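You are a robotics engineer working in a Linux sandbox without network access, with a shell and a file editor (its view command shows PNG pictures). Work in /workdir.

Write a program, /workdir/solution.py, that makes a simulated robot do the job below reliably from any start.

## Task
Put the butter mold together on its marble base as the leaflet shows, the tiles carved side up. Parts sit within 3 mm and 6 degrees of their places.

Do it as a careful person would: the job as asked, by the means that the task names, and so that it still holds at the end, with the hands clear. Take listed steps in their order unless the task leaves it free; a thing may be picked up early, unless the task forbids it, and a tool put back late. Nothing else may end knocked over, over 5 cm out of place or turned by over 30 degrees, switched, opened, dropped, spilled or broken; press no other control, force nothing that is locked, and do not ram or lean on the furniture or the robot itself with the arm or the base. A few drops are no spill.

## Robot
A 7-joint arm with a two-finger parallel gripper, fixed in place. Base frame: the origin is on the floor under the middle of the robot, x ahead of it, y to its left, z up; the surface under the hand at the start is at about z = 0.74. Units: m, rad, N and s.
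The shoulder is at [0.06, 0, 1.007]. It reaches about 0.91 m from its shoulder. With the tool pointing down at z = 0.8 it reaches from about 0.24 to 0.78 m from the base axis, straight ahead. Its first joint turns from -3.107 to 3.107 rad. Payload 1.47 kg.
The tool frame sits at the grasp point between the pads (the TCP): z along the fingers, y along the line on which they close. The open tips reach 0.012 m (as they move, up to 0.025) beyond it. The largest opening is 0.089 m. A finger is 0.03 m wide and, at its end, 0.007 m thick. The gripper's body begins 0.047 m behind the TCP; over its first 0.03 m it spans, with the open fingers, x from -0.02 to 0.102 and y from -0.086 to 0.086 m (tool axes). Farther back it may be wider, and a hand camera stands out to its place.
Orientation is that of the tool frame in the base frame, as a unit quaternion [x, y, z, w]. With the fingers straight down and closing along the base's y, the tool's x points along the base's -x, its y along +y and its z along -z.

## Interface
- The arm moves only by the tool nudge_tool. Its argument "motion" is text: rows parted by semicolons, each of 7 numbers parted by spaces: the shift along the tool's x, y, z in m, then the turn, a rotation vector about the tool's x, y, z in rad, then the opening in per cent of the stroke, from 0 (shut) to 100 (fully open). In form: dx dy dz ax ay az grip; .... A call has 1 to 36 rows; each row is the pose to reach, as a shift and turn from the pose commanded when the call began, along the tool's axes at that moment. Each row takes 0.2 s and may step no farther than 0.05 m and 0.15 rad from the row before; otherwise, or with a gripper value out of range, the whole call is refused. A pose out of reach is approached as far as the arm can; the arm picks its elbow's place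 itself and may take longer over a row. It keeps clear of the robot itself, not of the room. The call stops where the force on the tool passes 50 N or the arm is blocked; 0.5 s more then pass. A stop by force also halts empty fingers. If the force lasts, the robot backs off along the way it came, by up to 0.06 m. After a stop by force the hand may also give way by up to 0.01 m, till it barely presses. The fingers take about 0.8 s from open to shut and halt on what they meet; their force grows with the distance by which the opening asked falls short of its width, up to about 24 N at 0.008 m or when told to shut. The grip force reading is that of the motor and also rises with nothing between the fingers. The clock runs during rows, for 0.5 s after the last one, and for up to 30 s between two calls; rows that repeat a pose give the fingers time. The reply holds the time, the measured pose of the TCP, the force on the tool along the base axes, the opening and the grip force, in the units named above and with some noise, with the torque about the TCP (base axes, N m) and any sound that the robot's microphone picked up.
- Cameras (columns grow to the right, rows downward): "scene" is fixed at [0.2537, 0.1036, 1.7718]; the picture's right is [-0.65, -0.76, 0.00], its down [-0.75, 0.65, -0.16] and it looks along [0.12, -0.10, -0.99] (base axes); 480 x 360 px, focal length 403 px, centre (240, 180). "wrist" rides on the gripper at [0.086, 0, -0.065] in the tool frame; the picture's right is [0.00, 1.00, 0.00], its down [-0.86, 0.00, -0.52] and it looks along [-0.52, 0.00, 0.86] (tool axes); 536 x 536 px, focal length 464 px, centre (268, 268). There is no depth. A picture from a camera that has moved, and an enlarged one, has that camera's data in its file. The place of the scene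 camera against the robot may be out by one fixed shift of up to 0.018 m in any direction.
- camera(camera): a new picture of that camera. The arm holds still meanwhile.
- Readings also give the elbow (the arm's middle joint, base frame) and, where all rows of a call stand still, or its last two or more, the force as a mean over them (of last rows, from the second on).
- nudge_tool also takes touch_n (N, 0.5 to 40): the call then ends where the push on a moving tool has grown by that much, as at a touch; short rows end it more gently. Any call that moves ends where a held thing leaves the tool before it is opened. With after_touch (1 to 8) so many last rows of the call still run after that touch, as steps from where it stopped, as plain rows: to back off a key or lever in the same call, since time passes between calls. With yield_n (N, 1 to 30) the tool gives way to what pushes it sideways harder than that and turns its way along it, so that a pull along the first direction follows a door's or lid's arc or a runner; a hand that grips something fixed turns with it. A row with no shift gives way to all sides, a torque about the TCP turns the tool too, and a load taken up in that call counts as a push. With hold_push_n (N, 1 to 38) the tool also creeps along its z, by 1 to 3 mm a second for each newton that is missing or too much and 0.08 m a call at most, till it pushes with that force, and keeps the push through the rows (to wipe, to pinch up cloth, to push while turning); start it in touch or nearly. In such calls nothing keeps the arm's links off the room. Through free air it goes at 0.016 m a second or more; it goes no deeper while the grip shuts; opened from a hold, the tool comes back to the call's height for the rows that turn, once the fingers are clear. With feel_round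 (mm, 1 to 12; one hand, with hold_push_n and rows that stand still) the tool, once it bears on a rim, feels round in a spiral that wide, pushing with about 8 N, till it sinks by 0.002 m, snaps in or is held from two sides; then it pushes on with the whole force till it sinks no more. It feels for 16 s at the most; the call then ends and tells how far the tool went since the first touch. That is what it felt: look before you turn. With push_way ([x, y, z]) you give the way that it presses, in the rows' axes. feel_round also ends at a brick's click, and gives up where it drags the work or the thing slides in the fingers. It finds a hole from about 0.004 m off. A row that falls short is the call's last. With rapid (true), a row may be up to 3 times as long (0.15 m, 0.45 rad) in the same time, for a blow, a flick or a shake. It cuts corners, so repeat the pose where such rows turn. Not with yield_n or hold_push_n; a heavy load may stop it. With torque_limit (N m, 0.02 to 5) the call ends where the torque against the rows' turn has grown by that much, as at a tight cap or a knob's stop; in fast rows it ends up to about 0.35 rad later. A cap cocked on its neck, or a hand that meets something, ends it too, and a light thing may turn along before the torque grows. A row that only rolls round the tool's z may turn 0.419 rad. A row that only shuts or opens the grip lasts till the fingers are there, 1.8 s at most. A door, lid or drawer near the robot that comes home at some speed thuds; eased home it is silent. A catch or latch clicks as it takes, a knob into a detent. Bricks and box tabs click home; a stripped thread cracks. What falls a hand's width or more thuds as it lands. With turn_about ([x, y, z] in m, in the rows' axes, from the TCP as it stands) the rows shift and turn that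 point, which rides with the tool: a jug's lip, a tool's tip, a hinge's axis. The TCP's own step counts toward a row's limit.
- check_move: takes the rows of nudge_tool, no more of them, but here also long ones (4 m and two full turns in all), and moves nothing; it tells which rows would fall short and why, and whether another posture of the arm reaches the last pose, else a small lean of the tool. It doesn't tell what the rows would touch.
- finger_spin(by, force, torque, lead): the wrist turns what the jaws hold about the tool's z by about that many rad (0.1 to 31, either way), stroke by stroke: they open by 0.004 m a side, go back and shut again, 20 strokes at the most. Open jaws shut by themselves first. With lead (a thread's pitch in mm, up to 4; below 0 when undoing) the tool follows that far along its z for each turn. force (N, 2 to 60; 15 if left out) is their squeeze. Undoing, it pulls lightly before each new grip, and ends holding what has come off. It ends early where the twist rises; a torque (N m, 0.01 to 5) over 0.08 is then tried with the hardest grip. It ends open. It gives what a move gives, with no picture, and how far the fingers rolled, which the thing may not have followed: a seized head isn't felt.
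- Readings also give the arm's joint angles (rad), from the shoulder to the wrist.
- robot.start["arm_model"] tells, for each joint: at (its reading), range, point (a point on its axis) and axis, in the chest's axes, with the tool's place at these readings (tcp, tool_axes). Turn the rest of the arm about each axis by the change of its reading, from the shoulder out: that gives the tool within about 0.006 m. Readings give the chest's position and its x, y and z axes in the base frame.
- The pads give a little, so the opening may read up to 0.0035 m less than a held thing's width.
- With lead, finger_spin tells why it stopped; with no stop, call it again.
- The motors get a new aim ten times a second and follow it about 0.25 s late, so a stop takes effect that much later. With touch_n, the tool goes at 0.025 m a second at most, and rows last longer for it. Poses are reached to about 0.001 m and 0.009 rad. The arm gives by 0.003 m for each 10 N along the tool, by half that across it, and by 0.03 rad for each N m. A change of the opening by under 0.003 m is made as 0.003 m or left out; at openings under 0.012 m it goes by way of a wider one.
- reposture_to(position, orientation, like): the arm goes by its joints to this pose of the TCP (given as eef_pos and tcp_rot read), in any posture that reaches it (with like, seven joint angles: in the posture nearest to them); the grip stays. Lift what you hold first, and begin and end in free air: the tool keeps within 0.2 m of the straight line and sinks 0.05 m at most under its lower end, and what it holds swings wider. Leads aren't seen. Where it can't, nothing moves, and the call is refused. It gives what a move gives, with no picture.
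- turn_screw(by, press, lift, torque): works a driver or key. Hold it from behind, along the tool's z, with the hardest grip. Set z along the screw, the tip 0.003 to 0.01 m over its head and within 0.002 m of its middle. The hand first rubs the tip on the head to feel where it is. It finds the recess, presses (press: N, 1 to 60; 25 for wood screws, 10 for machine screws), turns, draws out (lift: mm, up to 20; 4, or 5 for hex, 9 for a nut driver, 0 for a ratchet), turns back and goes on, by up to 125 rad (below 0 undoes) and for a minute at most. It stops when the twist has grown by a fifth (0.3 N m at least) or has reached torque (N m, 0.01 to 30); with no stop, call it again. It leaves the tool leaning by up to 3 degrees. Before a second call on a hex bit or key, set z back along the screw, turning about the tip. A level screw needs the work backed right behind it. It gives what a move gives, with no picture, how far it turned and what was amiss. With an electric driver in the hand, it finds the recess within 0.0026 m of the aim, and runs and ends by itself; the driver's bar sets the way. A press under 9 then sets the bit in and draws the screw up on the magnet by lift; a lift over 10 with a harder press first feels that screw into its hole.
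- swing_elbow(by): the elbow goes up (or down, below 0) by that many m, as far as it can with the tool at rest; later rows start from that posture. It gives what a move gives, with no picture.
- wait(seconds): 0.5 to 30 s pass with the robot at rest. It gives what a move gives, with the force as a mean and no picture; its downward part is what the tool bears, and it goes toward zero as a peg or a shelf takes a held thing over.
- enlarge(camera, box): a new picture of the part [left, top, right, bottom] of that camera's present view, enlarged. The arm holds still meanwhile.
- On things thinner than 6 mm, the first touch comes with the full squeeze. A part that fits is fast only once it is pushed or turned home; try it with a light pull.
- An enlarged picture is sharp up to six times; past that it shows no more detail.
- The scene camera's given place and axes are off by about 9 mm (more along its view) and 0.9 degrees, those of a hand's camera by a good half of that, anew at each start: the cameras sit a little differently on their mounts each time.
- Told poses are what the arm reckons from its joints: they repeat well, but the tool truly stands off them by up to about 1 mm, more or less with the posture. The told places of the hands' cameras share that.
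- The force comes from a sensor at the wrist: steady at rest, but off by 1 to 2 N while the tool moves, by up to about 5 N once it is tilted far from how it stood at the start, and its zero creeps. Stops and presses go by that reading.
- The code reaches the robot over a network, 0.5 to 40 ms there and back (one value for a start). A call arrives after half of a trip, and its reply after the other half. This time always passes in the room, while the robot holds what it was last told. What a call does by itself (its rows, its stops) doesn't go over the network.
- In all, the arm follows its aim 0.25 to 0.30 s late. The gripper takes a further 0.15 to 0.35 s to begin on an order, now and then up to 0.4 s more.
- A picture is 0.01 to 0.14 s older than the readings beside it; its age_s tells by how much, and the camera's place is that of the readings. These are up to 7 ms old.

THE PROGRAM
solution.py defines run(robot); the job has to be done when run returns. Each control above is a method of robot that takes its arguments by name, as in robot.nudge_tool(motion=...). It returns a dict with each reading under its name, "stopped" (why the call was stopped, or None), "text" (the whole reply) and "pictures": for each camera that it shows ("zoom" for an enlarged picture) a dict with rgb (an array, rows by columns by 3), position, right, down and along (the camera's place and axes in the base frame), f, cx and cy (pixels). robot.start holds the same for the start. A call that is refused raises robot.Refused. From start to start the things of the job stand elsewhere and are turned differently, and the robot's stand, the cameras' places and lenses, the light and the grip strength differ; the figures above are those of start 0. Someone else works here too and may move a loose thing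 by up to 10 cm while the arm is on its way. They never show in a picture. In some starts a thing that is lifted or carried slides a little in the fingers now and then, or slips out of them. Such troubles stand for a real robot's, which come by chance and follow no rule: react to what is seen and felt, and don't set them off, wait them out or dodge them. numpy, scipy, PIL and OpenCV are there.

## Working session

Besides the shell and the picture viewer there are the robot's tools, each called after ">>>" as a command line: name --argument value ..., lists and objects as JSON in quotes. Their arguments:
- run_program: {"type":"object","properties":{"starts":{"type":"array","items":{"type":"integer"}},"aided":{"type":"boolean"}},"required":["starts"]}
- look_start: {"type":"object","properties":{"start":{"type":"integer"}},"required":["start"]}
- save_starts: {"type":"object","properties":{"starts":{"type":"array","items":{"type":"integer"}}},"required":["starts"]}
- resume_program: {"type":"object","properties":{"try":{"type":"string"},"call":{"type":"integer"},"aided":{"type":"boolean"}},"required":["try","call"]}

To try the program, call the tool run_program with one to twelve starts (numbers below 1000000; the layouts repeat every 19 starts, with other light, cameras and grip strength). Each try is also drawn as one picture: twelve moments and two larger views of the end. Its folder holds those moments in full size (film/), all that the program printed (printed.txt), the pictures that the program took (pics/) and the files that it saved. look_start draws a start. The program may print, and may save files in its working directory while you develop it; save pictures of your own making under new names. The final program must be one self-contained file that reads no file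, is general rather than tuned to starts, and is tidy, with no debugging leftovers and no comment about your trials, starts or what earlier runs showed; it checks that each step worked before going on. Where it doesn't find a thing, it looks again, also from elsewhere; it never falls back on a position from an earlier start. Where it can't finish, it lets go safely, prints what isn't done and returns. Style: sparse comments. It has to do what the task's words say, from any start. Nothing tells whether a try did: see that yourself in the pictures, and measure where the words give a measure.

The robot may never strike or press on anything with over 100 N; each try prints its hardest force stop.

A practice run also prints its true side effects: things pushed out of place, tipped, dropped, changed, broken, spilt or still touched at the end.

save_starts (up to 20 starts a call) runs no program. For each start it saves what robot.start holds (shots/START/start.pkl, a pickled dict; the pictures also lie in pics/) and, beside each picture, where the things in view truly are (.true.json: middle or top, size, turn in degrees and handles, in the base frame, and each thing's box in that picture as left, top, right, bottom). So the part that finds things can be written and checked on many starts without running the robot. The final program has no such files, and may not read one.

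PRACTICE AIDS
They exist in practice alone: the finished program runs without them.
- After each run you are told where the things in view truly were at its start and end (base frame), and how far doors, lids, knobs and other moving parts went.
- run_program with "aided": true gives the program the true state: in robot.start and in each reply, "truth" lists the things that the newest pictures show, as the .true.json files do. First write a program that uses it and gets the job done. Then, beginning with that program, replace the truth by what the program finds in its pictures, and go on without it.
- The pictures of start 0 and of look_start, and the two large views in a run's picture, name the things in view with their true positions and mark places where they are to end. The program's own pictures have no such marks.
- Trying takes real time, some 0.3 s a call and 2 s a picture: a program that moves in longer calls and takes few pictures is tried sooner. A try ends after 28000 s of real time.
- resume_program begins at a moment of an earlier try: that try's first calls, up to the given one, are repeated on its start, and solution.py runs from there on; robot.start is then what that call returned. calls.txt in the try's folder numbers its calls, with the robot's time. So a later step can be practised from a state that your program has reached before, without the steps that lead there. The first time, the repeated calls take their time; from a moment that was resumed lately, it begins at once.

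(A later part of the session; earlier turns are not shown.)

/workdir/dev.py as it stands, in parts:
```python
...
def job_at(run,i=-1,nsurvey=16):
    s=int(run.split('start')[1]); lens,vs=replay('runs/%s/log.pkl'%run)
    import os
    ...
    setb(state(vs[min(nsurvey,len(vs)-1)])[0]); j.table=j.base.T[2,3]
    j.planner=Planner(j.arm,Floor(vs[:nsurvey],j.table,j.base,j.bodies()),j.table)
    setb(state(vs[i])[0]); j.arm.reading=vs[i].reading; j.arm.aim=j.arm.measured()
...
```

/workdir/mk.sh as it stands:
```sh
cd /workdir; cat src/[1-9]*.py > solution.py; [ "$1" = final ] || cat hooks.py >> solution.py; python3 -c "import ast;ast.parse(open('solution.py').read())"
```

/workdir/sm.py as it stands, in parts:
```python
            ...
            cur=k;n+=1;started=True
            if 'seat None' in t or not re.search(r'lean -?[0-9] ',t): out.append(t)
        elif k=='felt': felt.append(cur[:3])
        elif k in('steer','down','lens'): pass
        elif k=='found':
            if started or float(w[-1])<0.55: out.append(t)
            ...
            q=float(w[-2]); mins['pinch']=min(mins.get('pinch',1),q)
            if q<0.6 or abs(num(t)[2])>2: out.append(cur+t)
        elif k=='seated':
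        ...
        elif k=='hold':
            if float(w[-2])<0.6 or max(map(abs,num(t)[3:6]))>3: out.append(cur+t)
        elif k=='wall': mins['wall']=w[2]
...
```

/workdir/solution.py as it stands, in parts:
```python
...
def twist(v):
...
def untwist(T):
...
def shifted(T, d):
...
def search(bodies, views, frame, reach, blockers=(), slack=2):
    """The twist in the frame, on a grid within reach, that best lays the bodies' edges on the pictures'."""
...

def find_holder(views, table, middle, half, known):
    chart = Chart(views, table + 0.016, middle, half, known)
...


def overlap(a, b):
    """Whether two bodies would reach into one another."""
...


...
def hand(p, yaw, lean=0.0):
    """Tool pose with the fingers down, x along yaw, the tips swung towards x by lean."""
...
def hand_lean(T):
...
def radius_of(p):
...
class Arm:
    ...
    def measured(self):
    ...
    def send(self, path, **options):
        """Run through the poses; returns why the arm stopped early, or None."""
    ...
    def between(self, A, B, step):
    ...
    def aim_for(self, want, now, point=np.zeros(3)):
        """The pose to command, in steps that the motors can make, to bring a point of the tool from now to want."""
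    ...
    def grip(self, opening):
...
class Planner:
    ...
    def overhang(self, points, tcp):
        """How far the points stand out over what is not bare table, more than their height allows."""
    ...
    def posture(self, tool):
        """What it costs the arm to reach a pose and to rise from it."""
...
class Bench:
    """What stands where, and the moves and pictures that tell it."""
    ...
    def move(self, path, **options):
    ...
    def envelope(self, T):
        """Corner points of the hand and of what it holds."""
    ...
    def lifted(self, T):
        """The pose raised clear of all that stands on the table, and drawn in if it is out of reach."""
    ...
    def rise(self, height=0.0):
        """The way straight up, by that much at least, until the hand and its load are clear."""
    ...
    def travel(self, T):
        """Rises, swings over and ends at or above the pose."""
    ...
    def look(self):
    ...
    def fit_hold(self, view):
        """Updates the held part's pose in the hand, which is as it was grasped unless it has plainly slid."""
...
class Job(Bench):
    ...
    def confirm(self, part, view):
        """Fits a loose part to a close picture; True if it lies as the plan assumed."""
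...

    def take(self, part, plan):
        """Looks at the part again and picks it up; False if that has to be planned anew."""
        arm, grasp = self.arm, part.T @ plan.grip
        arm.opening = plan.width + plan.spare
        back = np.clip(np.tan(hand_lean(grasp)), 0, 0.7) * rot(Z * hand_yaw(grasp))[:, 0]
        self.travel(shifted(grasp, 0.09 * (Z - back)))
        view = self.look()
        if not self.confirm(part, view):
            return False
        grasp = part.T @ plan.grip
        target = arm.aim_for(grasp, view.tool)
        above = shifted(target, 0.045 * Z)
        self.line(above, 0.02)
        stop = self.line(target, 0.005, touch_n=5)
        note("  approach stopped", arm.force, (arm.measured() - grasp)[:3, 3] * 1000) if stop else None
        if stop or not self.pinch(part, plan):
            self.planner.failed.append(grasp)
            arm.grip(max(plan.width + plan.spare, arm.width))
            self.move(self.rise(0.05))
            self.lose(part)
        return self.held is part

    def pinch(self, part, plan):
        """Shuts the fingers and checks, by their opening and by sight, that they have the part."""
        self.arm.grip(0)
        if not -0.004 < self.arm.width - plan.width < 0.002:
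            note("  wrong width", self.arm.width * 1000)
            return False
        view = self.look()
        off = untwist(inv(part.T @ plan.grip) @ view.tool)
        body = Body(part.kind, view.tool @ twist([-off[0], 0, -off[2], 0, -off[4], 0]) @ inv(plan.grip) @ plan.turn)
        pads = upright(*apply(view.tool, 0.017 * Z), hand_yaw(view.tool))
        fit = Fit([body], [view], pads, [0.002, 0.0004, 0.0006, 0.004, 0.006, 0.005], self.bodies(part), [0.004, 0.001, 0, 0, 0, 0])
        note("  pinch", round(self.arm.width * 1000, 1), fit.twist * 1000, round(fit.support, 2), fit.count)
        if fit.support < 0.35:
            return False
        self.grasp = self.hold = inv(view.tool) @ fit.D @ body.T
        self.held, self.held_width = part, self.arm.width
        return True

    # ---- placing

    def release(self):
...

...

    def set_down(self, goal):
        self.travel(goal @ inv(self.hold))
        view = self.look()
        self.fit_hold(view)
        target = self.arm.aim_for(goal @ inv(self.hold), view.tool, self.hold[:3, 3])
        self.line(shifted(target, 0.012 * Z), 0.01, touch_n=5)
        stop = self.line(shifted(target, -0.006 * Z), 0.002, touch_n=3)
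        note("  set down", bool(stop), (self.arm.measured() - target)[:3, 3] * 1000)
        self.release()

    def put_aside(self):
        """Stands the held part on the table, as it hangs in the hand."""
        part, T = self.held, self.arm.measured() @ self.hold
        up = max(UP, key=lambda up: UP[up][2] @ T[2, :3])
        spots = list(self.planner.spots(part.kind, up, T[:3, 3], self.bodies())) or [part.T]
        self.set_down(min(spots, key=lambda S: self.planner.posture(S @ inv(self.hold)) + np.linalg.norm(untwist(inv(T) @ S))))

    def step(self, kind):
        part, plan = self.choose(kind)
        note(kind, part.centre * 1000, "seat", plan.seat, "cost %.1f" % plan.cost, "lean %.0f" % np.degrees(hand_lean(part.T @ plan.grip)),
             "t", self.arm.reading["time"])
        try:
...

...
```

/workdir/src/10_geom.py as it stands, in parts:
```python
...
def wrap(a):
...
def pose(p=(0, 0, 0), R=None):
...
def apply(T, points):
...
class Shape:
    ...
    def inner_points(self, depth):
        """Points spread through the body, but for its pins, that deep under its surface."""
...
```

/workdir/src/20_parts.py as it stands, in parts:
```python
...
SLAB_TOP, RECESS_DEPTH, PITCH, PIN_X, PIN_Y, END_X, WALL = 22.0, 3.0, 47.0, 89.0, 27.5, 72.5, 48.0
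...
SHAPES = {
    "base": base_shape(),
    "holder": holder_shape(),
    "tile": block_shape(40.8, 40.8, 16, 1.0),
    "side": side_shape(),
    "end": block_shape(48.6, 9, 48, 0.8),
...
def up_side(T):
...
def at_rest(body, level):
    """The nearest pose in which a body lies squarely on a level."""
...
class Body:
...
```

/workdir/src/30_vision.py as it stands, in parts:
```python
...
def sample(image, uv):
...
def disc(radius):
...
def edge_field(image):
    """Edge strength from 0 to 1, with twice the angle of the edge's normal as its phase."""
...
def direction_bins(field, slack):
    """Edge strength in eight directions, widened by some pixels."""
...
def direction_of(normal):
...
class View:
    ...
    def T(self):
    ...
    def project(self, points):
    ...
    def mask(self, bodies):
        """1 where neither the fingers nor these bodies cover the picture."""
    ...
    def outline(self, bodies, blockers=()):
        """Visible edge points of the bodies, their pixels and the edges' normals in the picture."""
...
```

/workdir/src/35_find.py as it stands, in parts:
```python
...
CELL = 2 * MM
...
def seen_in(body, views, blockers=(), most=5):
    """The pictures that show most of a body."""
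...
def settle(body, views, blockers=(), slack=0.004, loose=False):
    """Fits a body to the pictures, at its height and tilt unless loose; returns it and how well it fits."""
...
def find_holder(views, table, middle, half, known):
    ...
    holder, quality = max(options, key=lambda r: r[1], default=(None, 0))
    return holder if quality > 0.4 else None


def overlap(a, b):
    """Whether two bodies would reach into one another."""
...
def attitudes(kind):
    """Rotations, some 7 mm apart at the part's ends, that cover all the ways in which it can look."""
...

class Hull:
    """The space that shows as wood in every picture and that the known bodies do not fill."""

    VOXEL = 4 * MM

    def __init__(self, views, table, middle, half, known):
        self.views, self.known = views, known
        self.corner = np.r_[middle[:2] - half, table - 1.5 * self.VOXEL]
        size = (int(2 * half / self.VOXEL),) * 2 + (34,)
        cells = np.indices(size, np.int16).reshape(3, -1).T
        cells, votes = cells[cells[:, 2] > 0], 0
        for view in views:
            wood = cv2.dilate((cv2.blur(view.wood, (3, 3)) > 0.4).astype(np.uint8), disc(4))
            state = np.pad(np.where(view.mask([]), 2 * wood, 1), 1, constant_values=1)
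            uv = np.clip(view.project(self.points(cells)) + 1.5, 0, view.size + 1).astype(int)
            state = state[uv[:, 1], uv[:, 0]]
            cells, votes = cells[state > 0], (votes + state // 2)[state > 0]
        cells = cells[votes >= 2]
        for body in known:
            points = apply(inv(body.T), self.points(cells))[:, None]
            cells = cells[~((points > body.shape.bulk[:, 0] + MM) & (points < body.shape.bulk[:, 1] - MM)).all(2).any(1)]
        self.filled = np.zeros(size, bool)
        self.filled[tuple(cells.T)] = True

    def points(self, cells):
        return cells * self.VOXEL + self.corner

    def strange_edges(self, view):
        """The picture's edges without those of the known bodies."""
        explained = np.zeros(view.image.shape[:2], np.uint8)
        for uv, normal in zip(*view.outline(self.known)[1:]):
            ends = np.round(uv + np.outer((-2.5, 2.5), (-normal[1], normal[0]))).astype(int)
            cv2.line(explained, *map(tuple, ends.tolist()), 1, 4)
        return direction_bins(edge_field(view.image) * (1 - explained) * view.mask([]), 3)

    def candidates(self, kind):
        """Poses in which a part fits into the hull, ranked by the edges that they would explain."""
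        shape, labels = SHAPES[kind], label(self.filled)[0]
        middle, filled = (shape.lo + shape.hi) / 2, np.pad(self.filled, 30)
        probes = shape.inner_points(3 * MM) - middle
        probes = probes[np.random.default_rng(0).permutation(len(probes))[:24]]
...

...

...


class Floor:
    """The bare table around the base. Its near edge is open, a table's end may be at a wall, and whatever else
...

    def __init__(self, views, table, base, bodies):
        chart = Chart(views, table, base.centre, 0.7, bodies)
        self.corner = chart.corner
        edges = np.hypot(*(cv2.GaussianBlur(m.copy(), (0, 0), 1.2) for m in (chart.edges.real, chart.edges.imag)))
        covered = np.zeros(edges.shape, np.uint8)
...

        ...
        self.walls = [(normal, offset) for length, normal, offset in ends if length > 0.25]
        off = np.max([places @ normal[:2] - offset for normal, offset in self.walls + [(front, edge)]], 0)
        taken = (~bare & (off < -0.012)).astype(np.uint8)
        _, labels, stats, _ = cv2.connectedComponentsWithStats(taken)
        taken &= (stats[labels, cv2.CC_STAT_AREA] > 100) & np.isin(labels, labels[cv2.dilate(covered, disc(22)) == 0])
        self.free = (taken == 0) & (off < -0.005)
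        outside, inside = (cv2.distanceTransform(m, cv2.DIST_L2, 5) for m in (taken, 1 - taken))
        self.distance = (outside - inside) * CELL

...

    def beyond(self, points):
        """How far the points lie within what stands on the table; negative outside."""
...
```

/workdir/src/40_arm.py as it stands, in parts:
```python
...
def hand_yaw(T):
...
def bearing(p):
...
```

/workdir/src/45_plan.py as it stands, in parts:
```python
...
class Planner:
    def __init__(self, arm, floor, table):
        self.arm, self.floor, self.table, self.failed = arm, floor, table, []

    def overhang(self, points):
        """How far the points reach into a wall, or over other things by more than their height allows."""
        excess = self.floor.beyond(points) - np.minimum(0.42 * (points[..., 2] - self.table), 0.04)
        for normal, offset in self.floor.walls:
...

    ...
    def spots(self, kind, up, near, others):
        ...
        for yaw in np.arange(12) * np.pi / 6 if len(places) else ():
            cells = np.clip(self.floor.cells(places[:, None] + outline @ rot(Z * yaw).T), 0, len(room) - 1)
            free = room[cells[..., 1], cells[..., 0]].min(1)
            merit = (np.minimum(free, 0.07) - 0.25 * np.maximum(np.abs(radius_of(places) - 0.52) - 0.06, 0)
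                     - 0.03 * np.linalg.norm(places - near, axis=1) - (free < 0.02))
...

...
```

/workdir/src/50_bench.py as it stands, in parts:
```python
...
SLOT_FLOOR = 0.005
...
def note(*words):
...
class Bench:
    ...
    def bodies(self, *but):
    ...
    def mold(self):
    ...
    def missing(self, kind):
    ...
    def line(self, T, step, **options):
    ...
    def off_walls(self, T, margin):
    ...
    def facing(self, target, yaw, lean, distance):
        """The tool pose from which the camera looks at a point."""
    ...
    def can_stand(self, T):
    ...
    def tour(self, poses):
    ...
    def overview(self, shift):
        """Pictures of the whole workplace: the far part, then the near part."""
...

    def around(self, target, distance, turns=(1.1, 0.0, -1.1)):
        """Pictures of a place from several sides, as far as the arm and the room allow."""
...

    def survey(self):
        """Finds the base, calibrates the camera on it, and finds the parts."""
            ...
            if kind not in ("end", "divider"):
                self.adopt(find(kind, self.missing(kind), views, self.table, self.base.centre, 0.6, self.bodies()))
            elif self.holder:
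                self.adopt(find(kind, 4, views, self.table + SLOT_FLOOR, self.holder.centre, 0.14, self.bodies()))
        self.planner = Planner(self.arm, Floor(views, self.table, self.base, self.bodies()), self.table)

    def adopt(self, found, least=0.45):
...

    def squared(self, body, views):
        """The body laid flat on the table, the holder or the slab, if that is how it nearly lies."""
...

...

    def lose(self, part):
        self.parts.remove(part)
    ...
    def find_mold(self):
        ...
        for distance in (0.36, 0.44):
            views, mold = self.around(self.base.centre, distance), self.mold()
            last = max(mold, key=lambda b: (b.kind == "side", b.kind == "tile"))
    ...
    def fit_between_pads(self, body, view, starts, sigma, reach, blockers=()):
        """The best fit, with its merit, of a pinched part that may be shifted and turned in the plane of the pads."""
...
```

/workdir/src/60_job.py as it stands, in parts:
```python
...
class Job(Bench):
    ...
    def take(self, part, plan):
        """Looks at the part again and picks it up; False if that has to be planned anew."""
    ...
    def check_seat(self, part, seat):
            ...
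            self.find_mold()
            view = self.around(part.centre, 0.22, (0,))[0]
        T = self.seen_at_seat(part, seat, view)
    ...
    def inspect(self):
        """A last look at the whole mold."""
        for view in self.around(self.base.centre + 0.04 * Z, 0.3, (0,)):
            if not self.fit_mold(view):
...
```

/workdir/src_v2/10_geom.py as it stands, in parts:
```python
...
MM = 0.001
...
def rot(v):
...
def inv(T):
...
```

```bash
cd /workdir && python3 - <<'E'
def sub(p,a,b,n=1):
    s=open(p).read(); assert a in s,(p,a); open(p,'w').write(s.replace(a,b,n))
def cut(p,a,b,new):
    s=open(p).read(); i=s.index(a); k=s.index(b,i) if b else len(s); open(p,'w').write(s[:i]+new+s[k:])
p='src/35_find.py'
cut(p,"class Hull:","class Floor:",'''class Hull:
    """The space over the table that shows as wood in every picture and that the known bodies do not fill."""

    VOXEL, PAD = 4 * MM, 30

    def __init__(self, views, floor, middle, half, known):
        self.views, self.known = views, known
        self.corner = np.r_[middle[:2] - half, floor.level - 0.5 * self.VOXEL]
        size = (int(2 * half / self.VOXEL),) * 2 + (33,)
        cells = np.indices(size, np.int16).reshape(3, -1).T
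        cells, votes = cells[floor.at(floor.off, self.points(cells)) < 0.04], 0
        for view in views:
            wood = cv2.dilate((cv2.blur(view.wood, (3, 3)) > 0.4).astype(np.uint8), disc(4))
            state = np.pad(np.where(view.mask([]), 2 * wood, 1), 1, constant_values=1)
            uv = np.clip(view.project(self.points(cells)) + 1.5, 0, view.size + 1).astype(int)
            state = state[uv[:, 1], uv[:, 0]]
            cells, votes = cells[state > 0], (votes + state // 2)[state > 0]
        cells = cells[votes >= 2]
        for body in known:
            points = apply(inv(body.T), self.points(cells))[:, None]
            cells = cells[~((points > body.shape.bulk[:, 0] + MM) & (points < body.shape.bulk[:, 1] - MM)).all(2).any(1)]
        self.filled = np.zeros(np.add(size, 2 * self.PAD), bool)
        self.filled[tuple(cells.T + self.PAD)] = True
        self.corner -= self.PAD * self.VOXEL
        self.edges = {view: self.strange_edges(view) for view in views}

    def points(self, cells):
        return cells * self.VOXEL + self.corner

    def strange_edges(self, view):
        """The picture's edges without those of the known bodies."""
        explained = np.zeros(view.image.shape[:2], np.uint8)
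        for uv, normal in zip(*view.outline(self.known)[1:]):
            ends = np.round(uv + np.outer((-2.5, 2.5), (-normal[1], normal[0]))).astype(int)
            cv2.line(explained, *map(tuple, ends.tolist()), 1, 4)
        return direction_bins(edge_field(view.image) * (1 - explained) * view.mask([]), 3)

    def placements(self, kind):
        """For each lump and attitude, the origins with which the part fits in and has most edges nearby."""
        shape, labels, strides = SHAPES[kind], label(self.filled)[0], np.array(self.filled.strides)
        probes, rim = (np.random.default_rng(0).permutation(points)[:24] for points in (shape.inner_points(3 * MM), shape.points))
        edginess = np.zeros(self.filled.shape, np.float32)
        for lump in np.flatnonzero(np.bincount(labels.ravel())[1:] > 80) + 1:
            cells = np.argwhere(labels == lump)
            views = seen_in(Body(kind, pose(self.points(cells).mean(0))), self.views, most=4)
            edginess[tuple(cells.T)] = sum(sample(self.edges[v].max(0), v.project(self.points(cells))) for v in views) / max(len(views), 2)
            for R in attitudes(kind):
                inner, outer = (np.round((points - probes[0]) @ R.T / self.VOXEL).astype(int) @ strides for points in (probes, rim))
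                index, misses = cells @ strides, 0
                for chunk in np.split(inner, (6, 12)):
                    misses = misses + (~self.filled.take(index[:, None] + chunk, mode="clip")).sum(1)
                    index, misses = index[misses < 3], misses[misses < 3]
                if len(index):
                    score = edginess.take(index[:, None] + outer, mode="clip").mean(1) - 0.02 * misses
                    best = np.transpose(np.unravel_index(index[np.argsort(-score)[:60]], self.filled.shape))
                    yield score.max(), R, self.points(best) - R @ probes[0], views

    def find(self, kind):
        """Parts of a kind in any pose, each with how well it fits."""
        ranked = []
        for _, R, origins, views in sorted(self.placements(kind), key=lambda p: -p[0])[:1500]:
            body, score = Body(kind, pose(origins[0], R)), np.zeros(len(origins))
            for view in views:
                points, _, normal = view.outline([body])
                pick = slice(None, None, len(points) // 40 + 1)
                if len(points) >= 10:
                    uv = np.clip(view.project(origins[:, None] + points[pick] - origins[0]) + 0.5, 0, view.size - 1).astype(int)
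                    score += self.edges[view][direction_of(normal[pick]), uv[..., 1], uv[..., 0]].mean(1) / max(len(views), 2)
            ranked.append((score.max(), Body(kind, pose(origins[score.argmax()], R))))
        return [settle(body, seen_in(body, self.views), self.known, 0, True) for _, body in sorted(ranked, key=lambda r: -r[0])[:40]]


''')
sub(p,"        self.corner = chart.corner\n","        self.corner, self.level = chart.corner, table\n")
sub(p,"        off = np.max([places","        self.off = np.max([places")
sub(p,"(~bare & (off < -0.012))","(~bare & (self.off < -0.012))")
sub(p,"(off < -0.005)","(self.off < -0.005)")
cut(p,"    def beyond(self",None,'''    def at(self, chart, points):
        cells = np.clip(self.cells(points), 0, len(chart) - 1)
        return chart[cells[..., 1], cells[..., 0]]
''')
sub(p,"self.distance = (outside - inside) * CELL","self.depth = (outside - inside) * CELL")
sub('dev.py',"f.distance","f.depth",9)
p='src/45_plan.py'
sub(p,"self.floor.beyond(points)","self.floor.at(self.floor.depth, points)")
sub(p,"""            cells = np.clip(self.floor.cells(places[:, None] + outline @ rot(Z * yaw).T), 0, len(room) - 1)
            free = room[cells[..., 1], cells[..., 0]].min(1)
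""","""            free = self.floor.at(room, places[:, None] + outline @ rot(Z * yaw).T).min(1)
""")
sub(p,"""    def __init__(self, arm, floor, table):
        self.arm, self.floor, self.table, self.failed = arm, floor, table, []""","""    def __init__(self, arm, floor):
        self.arm, self.floor, self.table, self.failed = arm, floor, floor.level, []""")
sub('dev.py',"j.bodies()),j.table)","j.bodies()))")
p='src/50_bench.py'
sub(p,"self.bodies()), self.table)","self.bodies()))")
cut(p,"    def around(self","    def survey(",'''    def around(self, target, distance, count=4, twist=0.0):
        """Pictures of a place from sides as far apart as the arm and the room allow."""
        stands = [(turn, self.facing(target, bearing(target) + turn, lean, distance)) for turn, lean in
                  product(twist + np.array([0, 0.4, -0.4, 0.8, -0.8, 1.3, -1.3, 1.8, -1.8]), (0.1, 0.4, 0.8, 1.1))]
        stands = [(turn, T) for turn, T in stands if self.can_stand(T)]
        rays, chosen = np.array([T[:3, :3] @ self.lens.mount[:3, 2] for _, T in stands]), [0] * bool(stands)
        while len(chosen) < min(count, len(stands)):
            chosen.append((rays @ rays[chosen].T).max(1).argmin())
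        way = 1 if wrap(hand_yaw(self.arm.aim) - bearing(target)) < 0 else -1
        return self.tour(stands[i][1] for i in sorted(chosen, key=lambda i: way * stands[i][0]))

''')
cut(p,"    def squared(self","    def lose(self",'''    def squared(self, body, quality, views):
        """The body laid flat on the table, the holder or the slab, if it fits about as well that way."""
        for level in (0, SLOT_FLOOR, 0.016, SLAB_TOP * MM):
            flat = Body(body.kind, at_rest(body, self.table + level))
            if np.abs(flat.corners - body.corners).max() < 0.004:
                flat, fit = settle(flat, views, self.bodies(body), 0)
                if fit > quality - 0.05:
                    return flat, max(fit, quality)
        return body, quality

    def pick_out(self, kind, views, middle, half):
        """Looks in the pictures for loose parts of a kind, whichever way they lie and on whatever."""
        found = Hull(views, self.planner.floor, middle, half, self.bodies()).find(kind)
        return [self.squared(body, quality, seen_in(body, views)) for body, quality in found if quality > 0.4]

    def hunt(self, kind, near=None):
        """Looks for missing parts of a kind: near a place, then everywhere, then both again from other sides."""
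        found = []
        for stage, least in enumerate((0.7, 0.62, 0.52, 0.42)):
            local = stage % 2 == 0
            if not self.missing(kind) or local and near is None:
                continue
            note("  hunt", kind, stage, near)
            if local:
                middle = np.r_[near[:2], self.table + 0.02]
                views = self.around(middle, 0.33 - 0.03 * stage, 4 + stage // 2, 0.1 * stage)
            else:
                middle = self.base.centre
                views = self.overview(0.2 * (stage - 2)) + self.around(middle, 0.42, 3)
                self.holder = find_holder(views, self.table, middle, 0.6, self.bodies(self.holder)) or self.holder
            self.check_others(views)
            found += self.pick_out(kind, views, middle, 0.2 if local else 0.6)
            self.adopt(found, least)

    def check_others(self, views):
        pass

''')
sub(p,"views, mold = self.around(self.base.centre, distance), self.mold()","views, mold = self.around(self.base.centre, distance, 3), self.mold()")
p='src/60_job.py'
sub(p,"0.22, (0,))","0.22, 1)")
sub(p,"0.3, (0,))","0.3, 1)")
E
cat > /tmp/d1.py <<'E'
exec(open('dev.py').read())
for s,kind,idx,c in ((34,'tile',(29,30,31),(.274,.795)),(23,'clamp',(74,75,76),(.55,-.39)),(21,'tile',(18,19,20),(.511,.444)),(21,'side',(51,52,53),(.16,.73)),(21,'clamp',(108,109,110),(.638,.131)),(29,'clamp',(83,84,85),(.5,-.42))):
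    j,vs=job_at('015_start%d'%s,idx[0]); j.holder=find_holder(vs[:16],j.table,j.base.centre,0.6,[b for b in state(vs[16])[0] if b.kind in('base','side','presser')])
    t0=time.time(); V=[vs[i] for i in idx]
    F=j.pick_out(kind,V,np.array(c),0.2); t1=time.time()
    j.adopt(F); print(s,kind,round(t1-t0),len(F))
    for k in ('divider','clamp','tile'):
        F=[f for f in j.pick_out(k,V,np.array(c),0.2) if not any(overlap(f[0],b) for b in j.bodies())]
        print('   false',k,np.sort([q for b,q in F])[::-1][:3])
E
python3 /tmp/d1.py
```

```text
  found tile [370.49 790.2  747.16] up [ 0.  0. -1.] 0.93
34 tile 7 40
   false divider []
   false clamp []
   false tile []
  found clamp [ 537.52 -390.3   746.04] up [-0. -1.  0.] 0.93
23 clamp 13 40
   false divider []
   false clamp []
   false tile []
  found tile [538.05 424.69 748.41] up [-0.03  0.07  1.  ] 0.96
21 tile 11 39
   false divider [0.64 0.5  0.49]
   false clamp [0.57 0.56 0.56]
   false tile [0.53 0.45 0.43]
  found side [161.41 729.07 763.29] up [-0.  0. -1.] 0.9
21 side 11 38
   false divider []
   false clamp []
   false tile []
  found clamp [639.29 130.78 754.51] up [0. 0. 1.] 0.81
21 clamp 10 38
   false divider []
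   false clamp [0.49]
   false tile []
  found clamp [ 527.47 -428.43  755.9 ] up [-0.03 -0.06  1.  ] 0.89
29 clamp 13 28
   false divider [0.44 0.44]
   false clamp [0.61 0.54 0.52]
   false tile [0.47 0.43 0.43]
```

```bash
cd /workdir && for d in runs/01[45]_start*; do echo $d $(grep -o "pinch [0-9.]*" $d/notes.txt | cut -d' ' -f2 | tr '\n' ' '); done
```

```text
runs/014_start1
runs/014_start6
runs/015_start19 40.9 40.9 40.9 12.8 12.8 8.8 8.8 4.9 4.9 12.1 12.1 22.0
runs/015_start21 40.9 40.9 40.9 41.3 12.9 12.9 13.2 8.9 9.2 5.0 5.3 5.0 11.9
runs/015_start23 40.7 40.7 40.7 12.7 12.7 8.8 8.8 4.8 4.8 12.0 12.0
runs/015_start29 41.2 40.9 40.9 12.7 13.1 8.7 8.7 4.7 4.7 12.0 69.2
runs/015_start31 40.8 40.8 41.3 40.8 12.8 12.8 8.8 8.8 4.8 4.8 12.0 12.0 22.0
runs/015_start34 41.3 40.9
runs/015_start36 41.0 41.0 41.0 12.9 12.9 9.0 9.0 4.7 4.7 12.1 12.1 21.8
runs/015_start37 41.2 40.8 41.2 12.8 12.8
```

```bash
cd /workdir && cat > ed.py <<'E'
def sub(p,a,b,n=1):
    s=open(p).read(); assert a in s,(p,a); open(p,'w').write(s.replace(a,b,n))
def cut(p,a,b,new):
    s=open(p).read(); i=s.index(a); k=s.index(b,i) if b else len(s); open(p,'w').write(s[:i]+new+s[k:])
G,P,V,F,A,L,B,J=['src/%s.py'%n for n in '10_geom 20_parts 30_vision 35_find 40_arm 45_plan 50_bench 60_job'.split()]
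E
python3 - <<'E'
from ed import *
sub(B,"""                if fit > quality - 0.05:
                    return flat, max(fit, quality)""","""                if fit > quality - 0.08:
                    return flat, max(fit, quality) + 0.02""")
sub(B,"(0.7, 0.62, 0.52, 0.42)","(0.72, 0.68, 0.55, 0.45)")
sub(B,"""                self.holder = find_holder(views, self.table, middle, 0.6, self.bodies(self.holder)) or self.holder
            self.check_others(views)
""","""            if not local or self.holder and np.linalg.norm(self.holder.centre - middle) < 0.22:
                self.follow_holder(views, middle, 0.3 if local else 0.6)
""")
cut(B,"    def check_others","    def lose(",'''    def follow_holder(self, views, middle, half):
        """Finds the holder anew if it no longer fits where it stood; the boards in it go along."""
        old, others = self.holder, self.bodies(self.holder)
        fit = settle(old, seen_in(old, views), others)[1] if old and seen_in(old, views) else 0
        if fit < 0.6:
            boards = [p for p in self.parts if old and p.kind in ("end", "divider") and in_slot(p, old)]
            new = find_holder(views, self.table, middle, half, [b for b in others if b not in boards], max(fit + 0.15, 0.4))
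            if new:
                note("  holder moved", new.centre * 1000, round(fit, 2))
                for board in boards:
                    board.T = new.T @ inv(old.T) @ board.T
                self.holder = new

''')
sub(F,"def find_holder(views, table, middle, half, known):","def find_holder(views, table, middle, half, known, least=0.4):")
sub(F,"return holder if quality > 0.4 else None","return holder if quality > least else None")
sub(F,"def overlap(",'''def in_slot(board, holder):
    return bool(np.all(np.abs(apply(inv(holder.T), board.centre) - (0.04, 0, 0.029)) < (0.065, 0.04, 0.004)))


def overlap(''')
cut(J,"    def take(self","    # ---- placing",'''    def take(self, part, plan):
        """Looks at the part again and picks it up; False if that has to be planned anew."""
        arm, grasp = self.arm, part.T @ plan.grip
        arm.opening = plan.width + plan.spare
        back = 0.15 * max(np.sin(hand_lean(grasp)), 0) * rot(Z * hand_yaw(grasp))[:, 0]
        stands = [self.off_walls(shifted(grasp, 0.09 * Z - share * back), 0.012) for share in (1, 0.7, 0.4, 0)]
        self.travel(next(filter(self.can_stand, stands), stands[-1]))
        view = self.look()
        if not self.confirm(part, view):
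            return False
        grasp = part.T @ plan.grip
        target = arm.aim_for(grasp, view.tool)
        above = self.lifted(target)
        path = arm.between(arm.aim, above, 0.005) + arm.between(above, target, 0.005)
        stop = self.move(path, touch_n=5)
        short = np.linalg.norm((arm.measured() - grasp)[:3, 3])
        note("  approach stopped", arm.force, (arm.measured() - grasp)[:3, 3] * 1000) if stop or short > 0.0025 else None
        if short > 0.0025 or not self.pinch(part, plan):
            self.planner.failed.append(grasp)
            arm.grip(max(plan.width + plan.spare, arm.width))
            self.move(self.rise(0.05))
            self.lose(part)
        return self.held is part

    def pinch(self, part, plan):
        """Shuts the fingers and checks, by their opening and by sight, that they have the part."""
        self.arm.grip(0)
        if not -0.004 < self.arm.width - plan.width < 0.002:
            note("  wrong width", self.arm.width * 1000)
            return False
        view, others = self.look(), self.bodies(part)
        off = untwist(inv(part.T @ plan.grip) @ view.tool)
        body = Body(part.kind, view.tool @ twist([-off[0], 0, -off[2], 0, -off[4], 0]) @ inv(plan.grip) @ plan.turn)
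        merit, hold, fit = max((self.fit_between_pads(body, view, [0], [x, 0.0004, 0.0006, 0.004, 0.006, 0.005], [2 * x, y, 0, 0, 0, 0], others)
                                for x, y in ((0.0007, 0), (0.002, 0.001), (0.01, 0.001))), key=lambda o: o[0])
        note("  pinch", round(self.arm.width * 1000, 1), fit.twist * 1000, round(merit, 2), fit.count)
        if merit < 0.05:
            return False
        self.grasp = self.hold = hold
        self.held, self.held_width = part, self.arm.width
        return True

''')
cut(J,"    def set_down(self","    def step(self",'''    def set_down(self, goal):
        part = self.held
        self.travel(goal @ inv(self.hold))
        view = self.look()
        self.fit_hold(view)
        target = self.arm.aim_for(goal @ inv(self.hold), view.tool, self.hold[:3, 3])
        above = shifted(target, Z * (self.arm.aim[2, 3] - target[2, 3]))
        self.line(above, 0.01)
        stop = self.line(shifted(target, 0.01 * Z), 0.005, touch_n=4) or self.line(shifted(target, -0.015 * Z), 0.002, touch_n=3)
        note("  set down", bool(stop), (self.arm.measured() - target)[:3, 3] * 1000, self.arm.force)
        self.release()
        part.T = at_rest(part, self.table)

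    def put_aside(self):
        """Stands the held part on the table, as it hangs in the hand."""
        part, T = self.held, self.arm.measured() @ self.hold
        spots = list(self.planner.spots(part.kind, up_side(T), T[:3, 3], self.bodies())) or [part.T]
        self.set_down(min(spots, key=lambda S: min(self.planner.posture(S @ inv(self.hold)), 50) + np.linalg.norm(untwist(inv(T) @ S))
                          + self.planner.overhang(self.envelope(S @ inv(self.hold))) / 0.003))

''')
sub(J,'"lean %.0f" % np.degrees(hand_lean(part.T @ plan.grip)),','"lean %.0f > %.0f" % tuple(np.degrees([hand_lean(part.T @ plan.grip), hand_lean(plan.goal @ inv(plan.turn) @ plan.grip)])), up_side(part.T), up_side(plan.goal), "w%.0f" % (plan.width * 1000),')
open('hooks_drop.py','w').write('''

_move = Bench.move
_D = {"rng": None, "n": {}, "last": None}
def _dropping(self, path, **options):
    if _D["rng"] is None:
        _D["rng"] = np.random.default_rng(int(abs(self.base.T[0, 3] if self.base else 0) * 1e7) + int(abs(self.robot.start["eef_pos"][0]) * 1e5) + int(np.asarray(self.robot.start["pictures"]["wrist"]["rgb"]).sum()))
    rng = _D["rng"]
    if self.held and not options and len(path) > 8 and _D["last"] is not self.grasp:
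        _D["last"] = self.grasp
        kind = self.held.kind
        if sum(_D["n"].values()) < DROPS and not _D["n"].get(kind) and rng.random() < ODDS[kind]:
            _D["n"][kind] = 1
            k = int(rng.integers(3, 8) if rng.random() < 0.5 else rng.integers(4, len(path)))
            self.arm.send(path[:k])
            self.arm.opening = self.held_width + 0.012
            self.arm.send((path[k:] + path[-1:] * 3)[:3])
            self.arm.grip(0)
            note("  DROPPED", k, len(path))
            raise Slipped
    return _move(self, path, **options)
Bench.move = _dropping
DROPS, ODDS = 4, {"tile": 0.2, "side": 0.25, "end": 0.5, "divider": 0.6, "clamp": 0.5, "presser": 0.6}
''')
open('mk.sh','w').write('''cd /workdir; cat src/[1-9]*.py > solution.py; [ "$1" = final ] || cat hooks.py >> solution.py; [ "$1" = drop ] && cat hooks_drop.py >> solution.py; python3 -c "import ast;ast.parse(open('solution.py').read())"; python3 -m pyflakes solution.py 2>/dev/null\n''')
sub('sm.py',"elif k in('steer','down','lens'): pass","elif k in('steer','down','lens'): pass\n        elif k=='elbow': mins['elbow']=mins.get('elbow',0)+1")
sub('sm.py',"if q<0.6 or abs(num(t)[2])>2","if q<0.45 or abs(num(t)[2])>2")
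sub('sm.py',"if float(w[-2])<0.6 or max(map(abs,num(t)[3:6]))>3","if float(w[-2])<0.45 or max(map(abs,num(t)[3:6]))>3 or abs(num(t)[7])>60")
sub('sm.py',"if 'seat None' in t or not re.search(r'lean -?[0-9] ',t)","if 'seat None' in t or not re.search(r'lean -?[0-9] > -?[0-9] ',t)")
E
sh mk.sh drop; python3 /tmp/p5.py 2>&1 | tail -4; cat > /tmp/a1.py <<'E'
exec(open('dev.py').read())
j,vs=job_at('015_start37',16)
j.tour=lambda ps:[(round(np.degrees(wrap(hand_yaw(T)-bearing(T[:3,3])))),round(np.degrees(hand_lean(T))),round(np.degrees(np.arccos(-(T@j.lens.mount)[2,2])))) for T in ps]
for p in j.bodies()[:9]:
    t0=time.time(); print(p.kind,round(radius_of(p.centre),2),j.around(p.centre,0.33),round(time.time()-t0,1))
E
python3 /tmp/a1.py
```

```text
presser +y r 0.73 [6.7 w58/16 -30>60 +x][3.3 w22/16 -15>75 +z][0.1 w22/16 0>0 S] 8
presser +y r 0.72 [4.5 w58/16 -30>60 +x][2.0 w22/16 75>-15 S] 2
presser -z r 0.77 [5.3 w41/16 -30>60 +x][2.9 w22/16 -30>60 +z][0.1 w22/16 0>0 S] 4
presser -z r 0.67 [5.3 w41/16 -30>60 +x][2.9 w22/16 -30>60 +z][0.1 w22/16 0>0 S] 5
base 0.46 [(94, 63, 32), (0, 6, 25), (-34, 63, 32), (-120, 63, 32)] 0.0
holder 0.71 [(26, 46, 15), (0, 23, 8), (0, 63, 32), (-56, 63, 32)] 0.1
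side 0.72 [(87, 63, 32), (0, 23, 8), (0, 63, 32), (-87, 63, 32)] 0.1
side 0.58 [(90, 63, 32), (0, 6, 25), (0, 63, 32), (-90, 63, 32)] 0.0
presser 0.54 [(32, 63, 32), (0, 23, 8), (-32, 63, 32), (-91, 63, 32)] 0.0
divider 0.69 [(0, 23, 8), (0, 63, 32), (-52, 46, 15), (-88, 63, 32)] 0.1
divider 0.67 [(0, 23, 8), (0, 63, 32), (-88, 63, 32), (-98, 6, 25)] 0.1
tile 0.59 [(0, 6, 25), (0, 63, 32), (-90, 63, 32), (-97, 6, 25)] 0.1
tile 0.71 [(87, 63, 32), (0, 23, 8), (0, 63, 32), (-87, 63, 32)] 0.1
```

```bash
cd /workdir && ls && cat mk.sh && wc -l src/*.py solution.py && cat sm.py
```

```text
dev.py
dev_bundle.py
dev_find.py
dev_last.sh
dev_lay.py
dev_meas.py
dev_montage.py
dev_plan.py
dev_tile.py
ed.py
hooks.py
hooks_drop.py
mk.sh
pics
runs
shots
sm.py
solution.py
src
src_v1
src_v2
start0
v
cd /workdir; cat src/[1-9]*.py > solution.py; [ "$1" = final ] || cat hooks.py >> solution.py; [ "$1" = drop ] && cat hooks_drop.py >> solution.py; python3 -c "import ast;ast.parse(open('solution.py').read())"; python3 -m pyflakes solution.py 2>/dev/null
   171 src/10_geom.py
   178 src/20_parts.py
   235 src/30_vision.py
   311 src/35_find.py
   148 src/40_arm.py
   214 src/45_plan.py
   325 src/50_bench.py
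   242 src/60_job.py
    38 src/expbase.py
  1884 solution.py
  3746 total
import sys,re,glob,os
for d in sorted(glob.glob('runs/%s_start*'%sys.argv[1]),key=os.path.getmtime):
    if len(sys.argv)>2 and d.split('start')[1] not in sys.argv[2:]: continue
    L=open(d+'/notes.txt').read().splitlines() if os.path.exists(d+'/notes.txt') else []
    out=[];felt=[];cur='';n=0;started=False;mins={}
    for l in L:
        t=re.sub(r'\s+',' ',l); w=t.split(' ')
        if len(w)<2: continue
        k=w[1]; num=lambda x:[float(v) for v in re.findall(r'-?\d+\.\d*|-?\d+',x)]
        if k in('tile','side','end','divider','clamp','presser'):
            cur=k;n+=1;started=True
            if 'seat None' in t or not re.search(r'lean -?[0-9] > -?[0-9] ',t): out.append(t)
        elif k=='felt': felt.append(cur[:3])
        elif k in('steer','down','lens'): pass
        elif k=='elbow': mins['elbow']=mins.get('elbow',0)+1
        elif k=='found':
            if started or float(w[-1])<0.55: out.append(t)
        elif k=='seen':
            q=float(w[-1]); mins['seen']=min(mins.get('seen',1),q)
            if q<0.55 or max(map(abs,num(t)[1:4]))>3: out.append(cur+t)
        elif k=='pinch':
            q=float(w[-2]); mins['pinch']=min(mins.get('pinch',1),q)
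            if q<0.45 or abs(num(t)[2])>2: out.append(cur+t)
        elif k=='seated':
            q=float(w[2]); mins['seat']=min(mins.get('seat',1),q)
            if q<0.65 or float(w[-1])>q+0.15: out.append(cur+t)
        elif k=='mold':
            q=float(w[-2]); mins['mold']=min(mins.get('mold',1),q)
            if q<0.5: out.append(cur+t)
        elif k=='hold':
            if float(w[-2])<0.45 or max(map(abs,num(t)[3:6]))>3 or abs(num(t)[7])>60: out.append(cur+t)
        elif k=='wall': mins['wall']=w[2]
        else: out.append(cur+t[:170])
    pr=open(d+'/printed.txt').read().strip()
    print('==',d[5:],'takes',n,'felt',','.join(felt),' '.join('%s %s'%kv for kv in mins.items()),pr[-400:])
    for o in out[:int(os.environ.get('N',14))]: print('   ',o)
```

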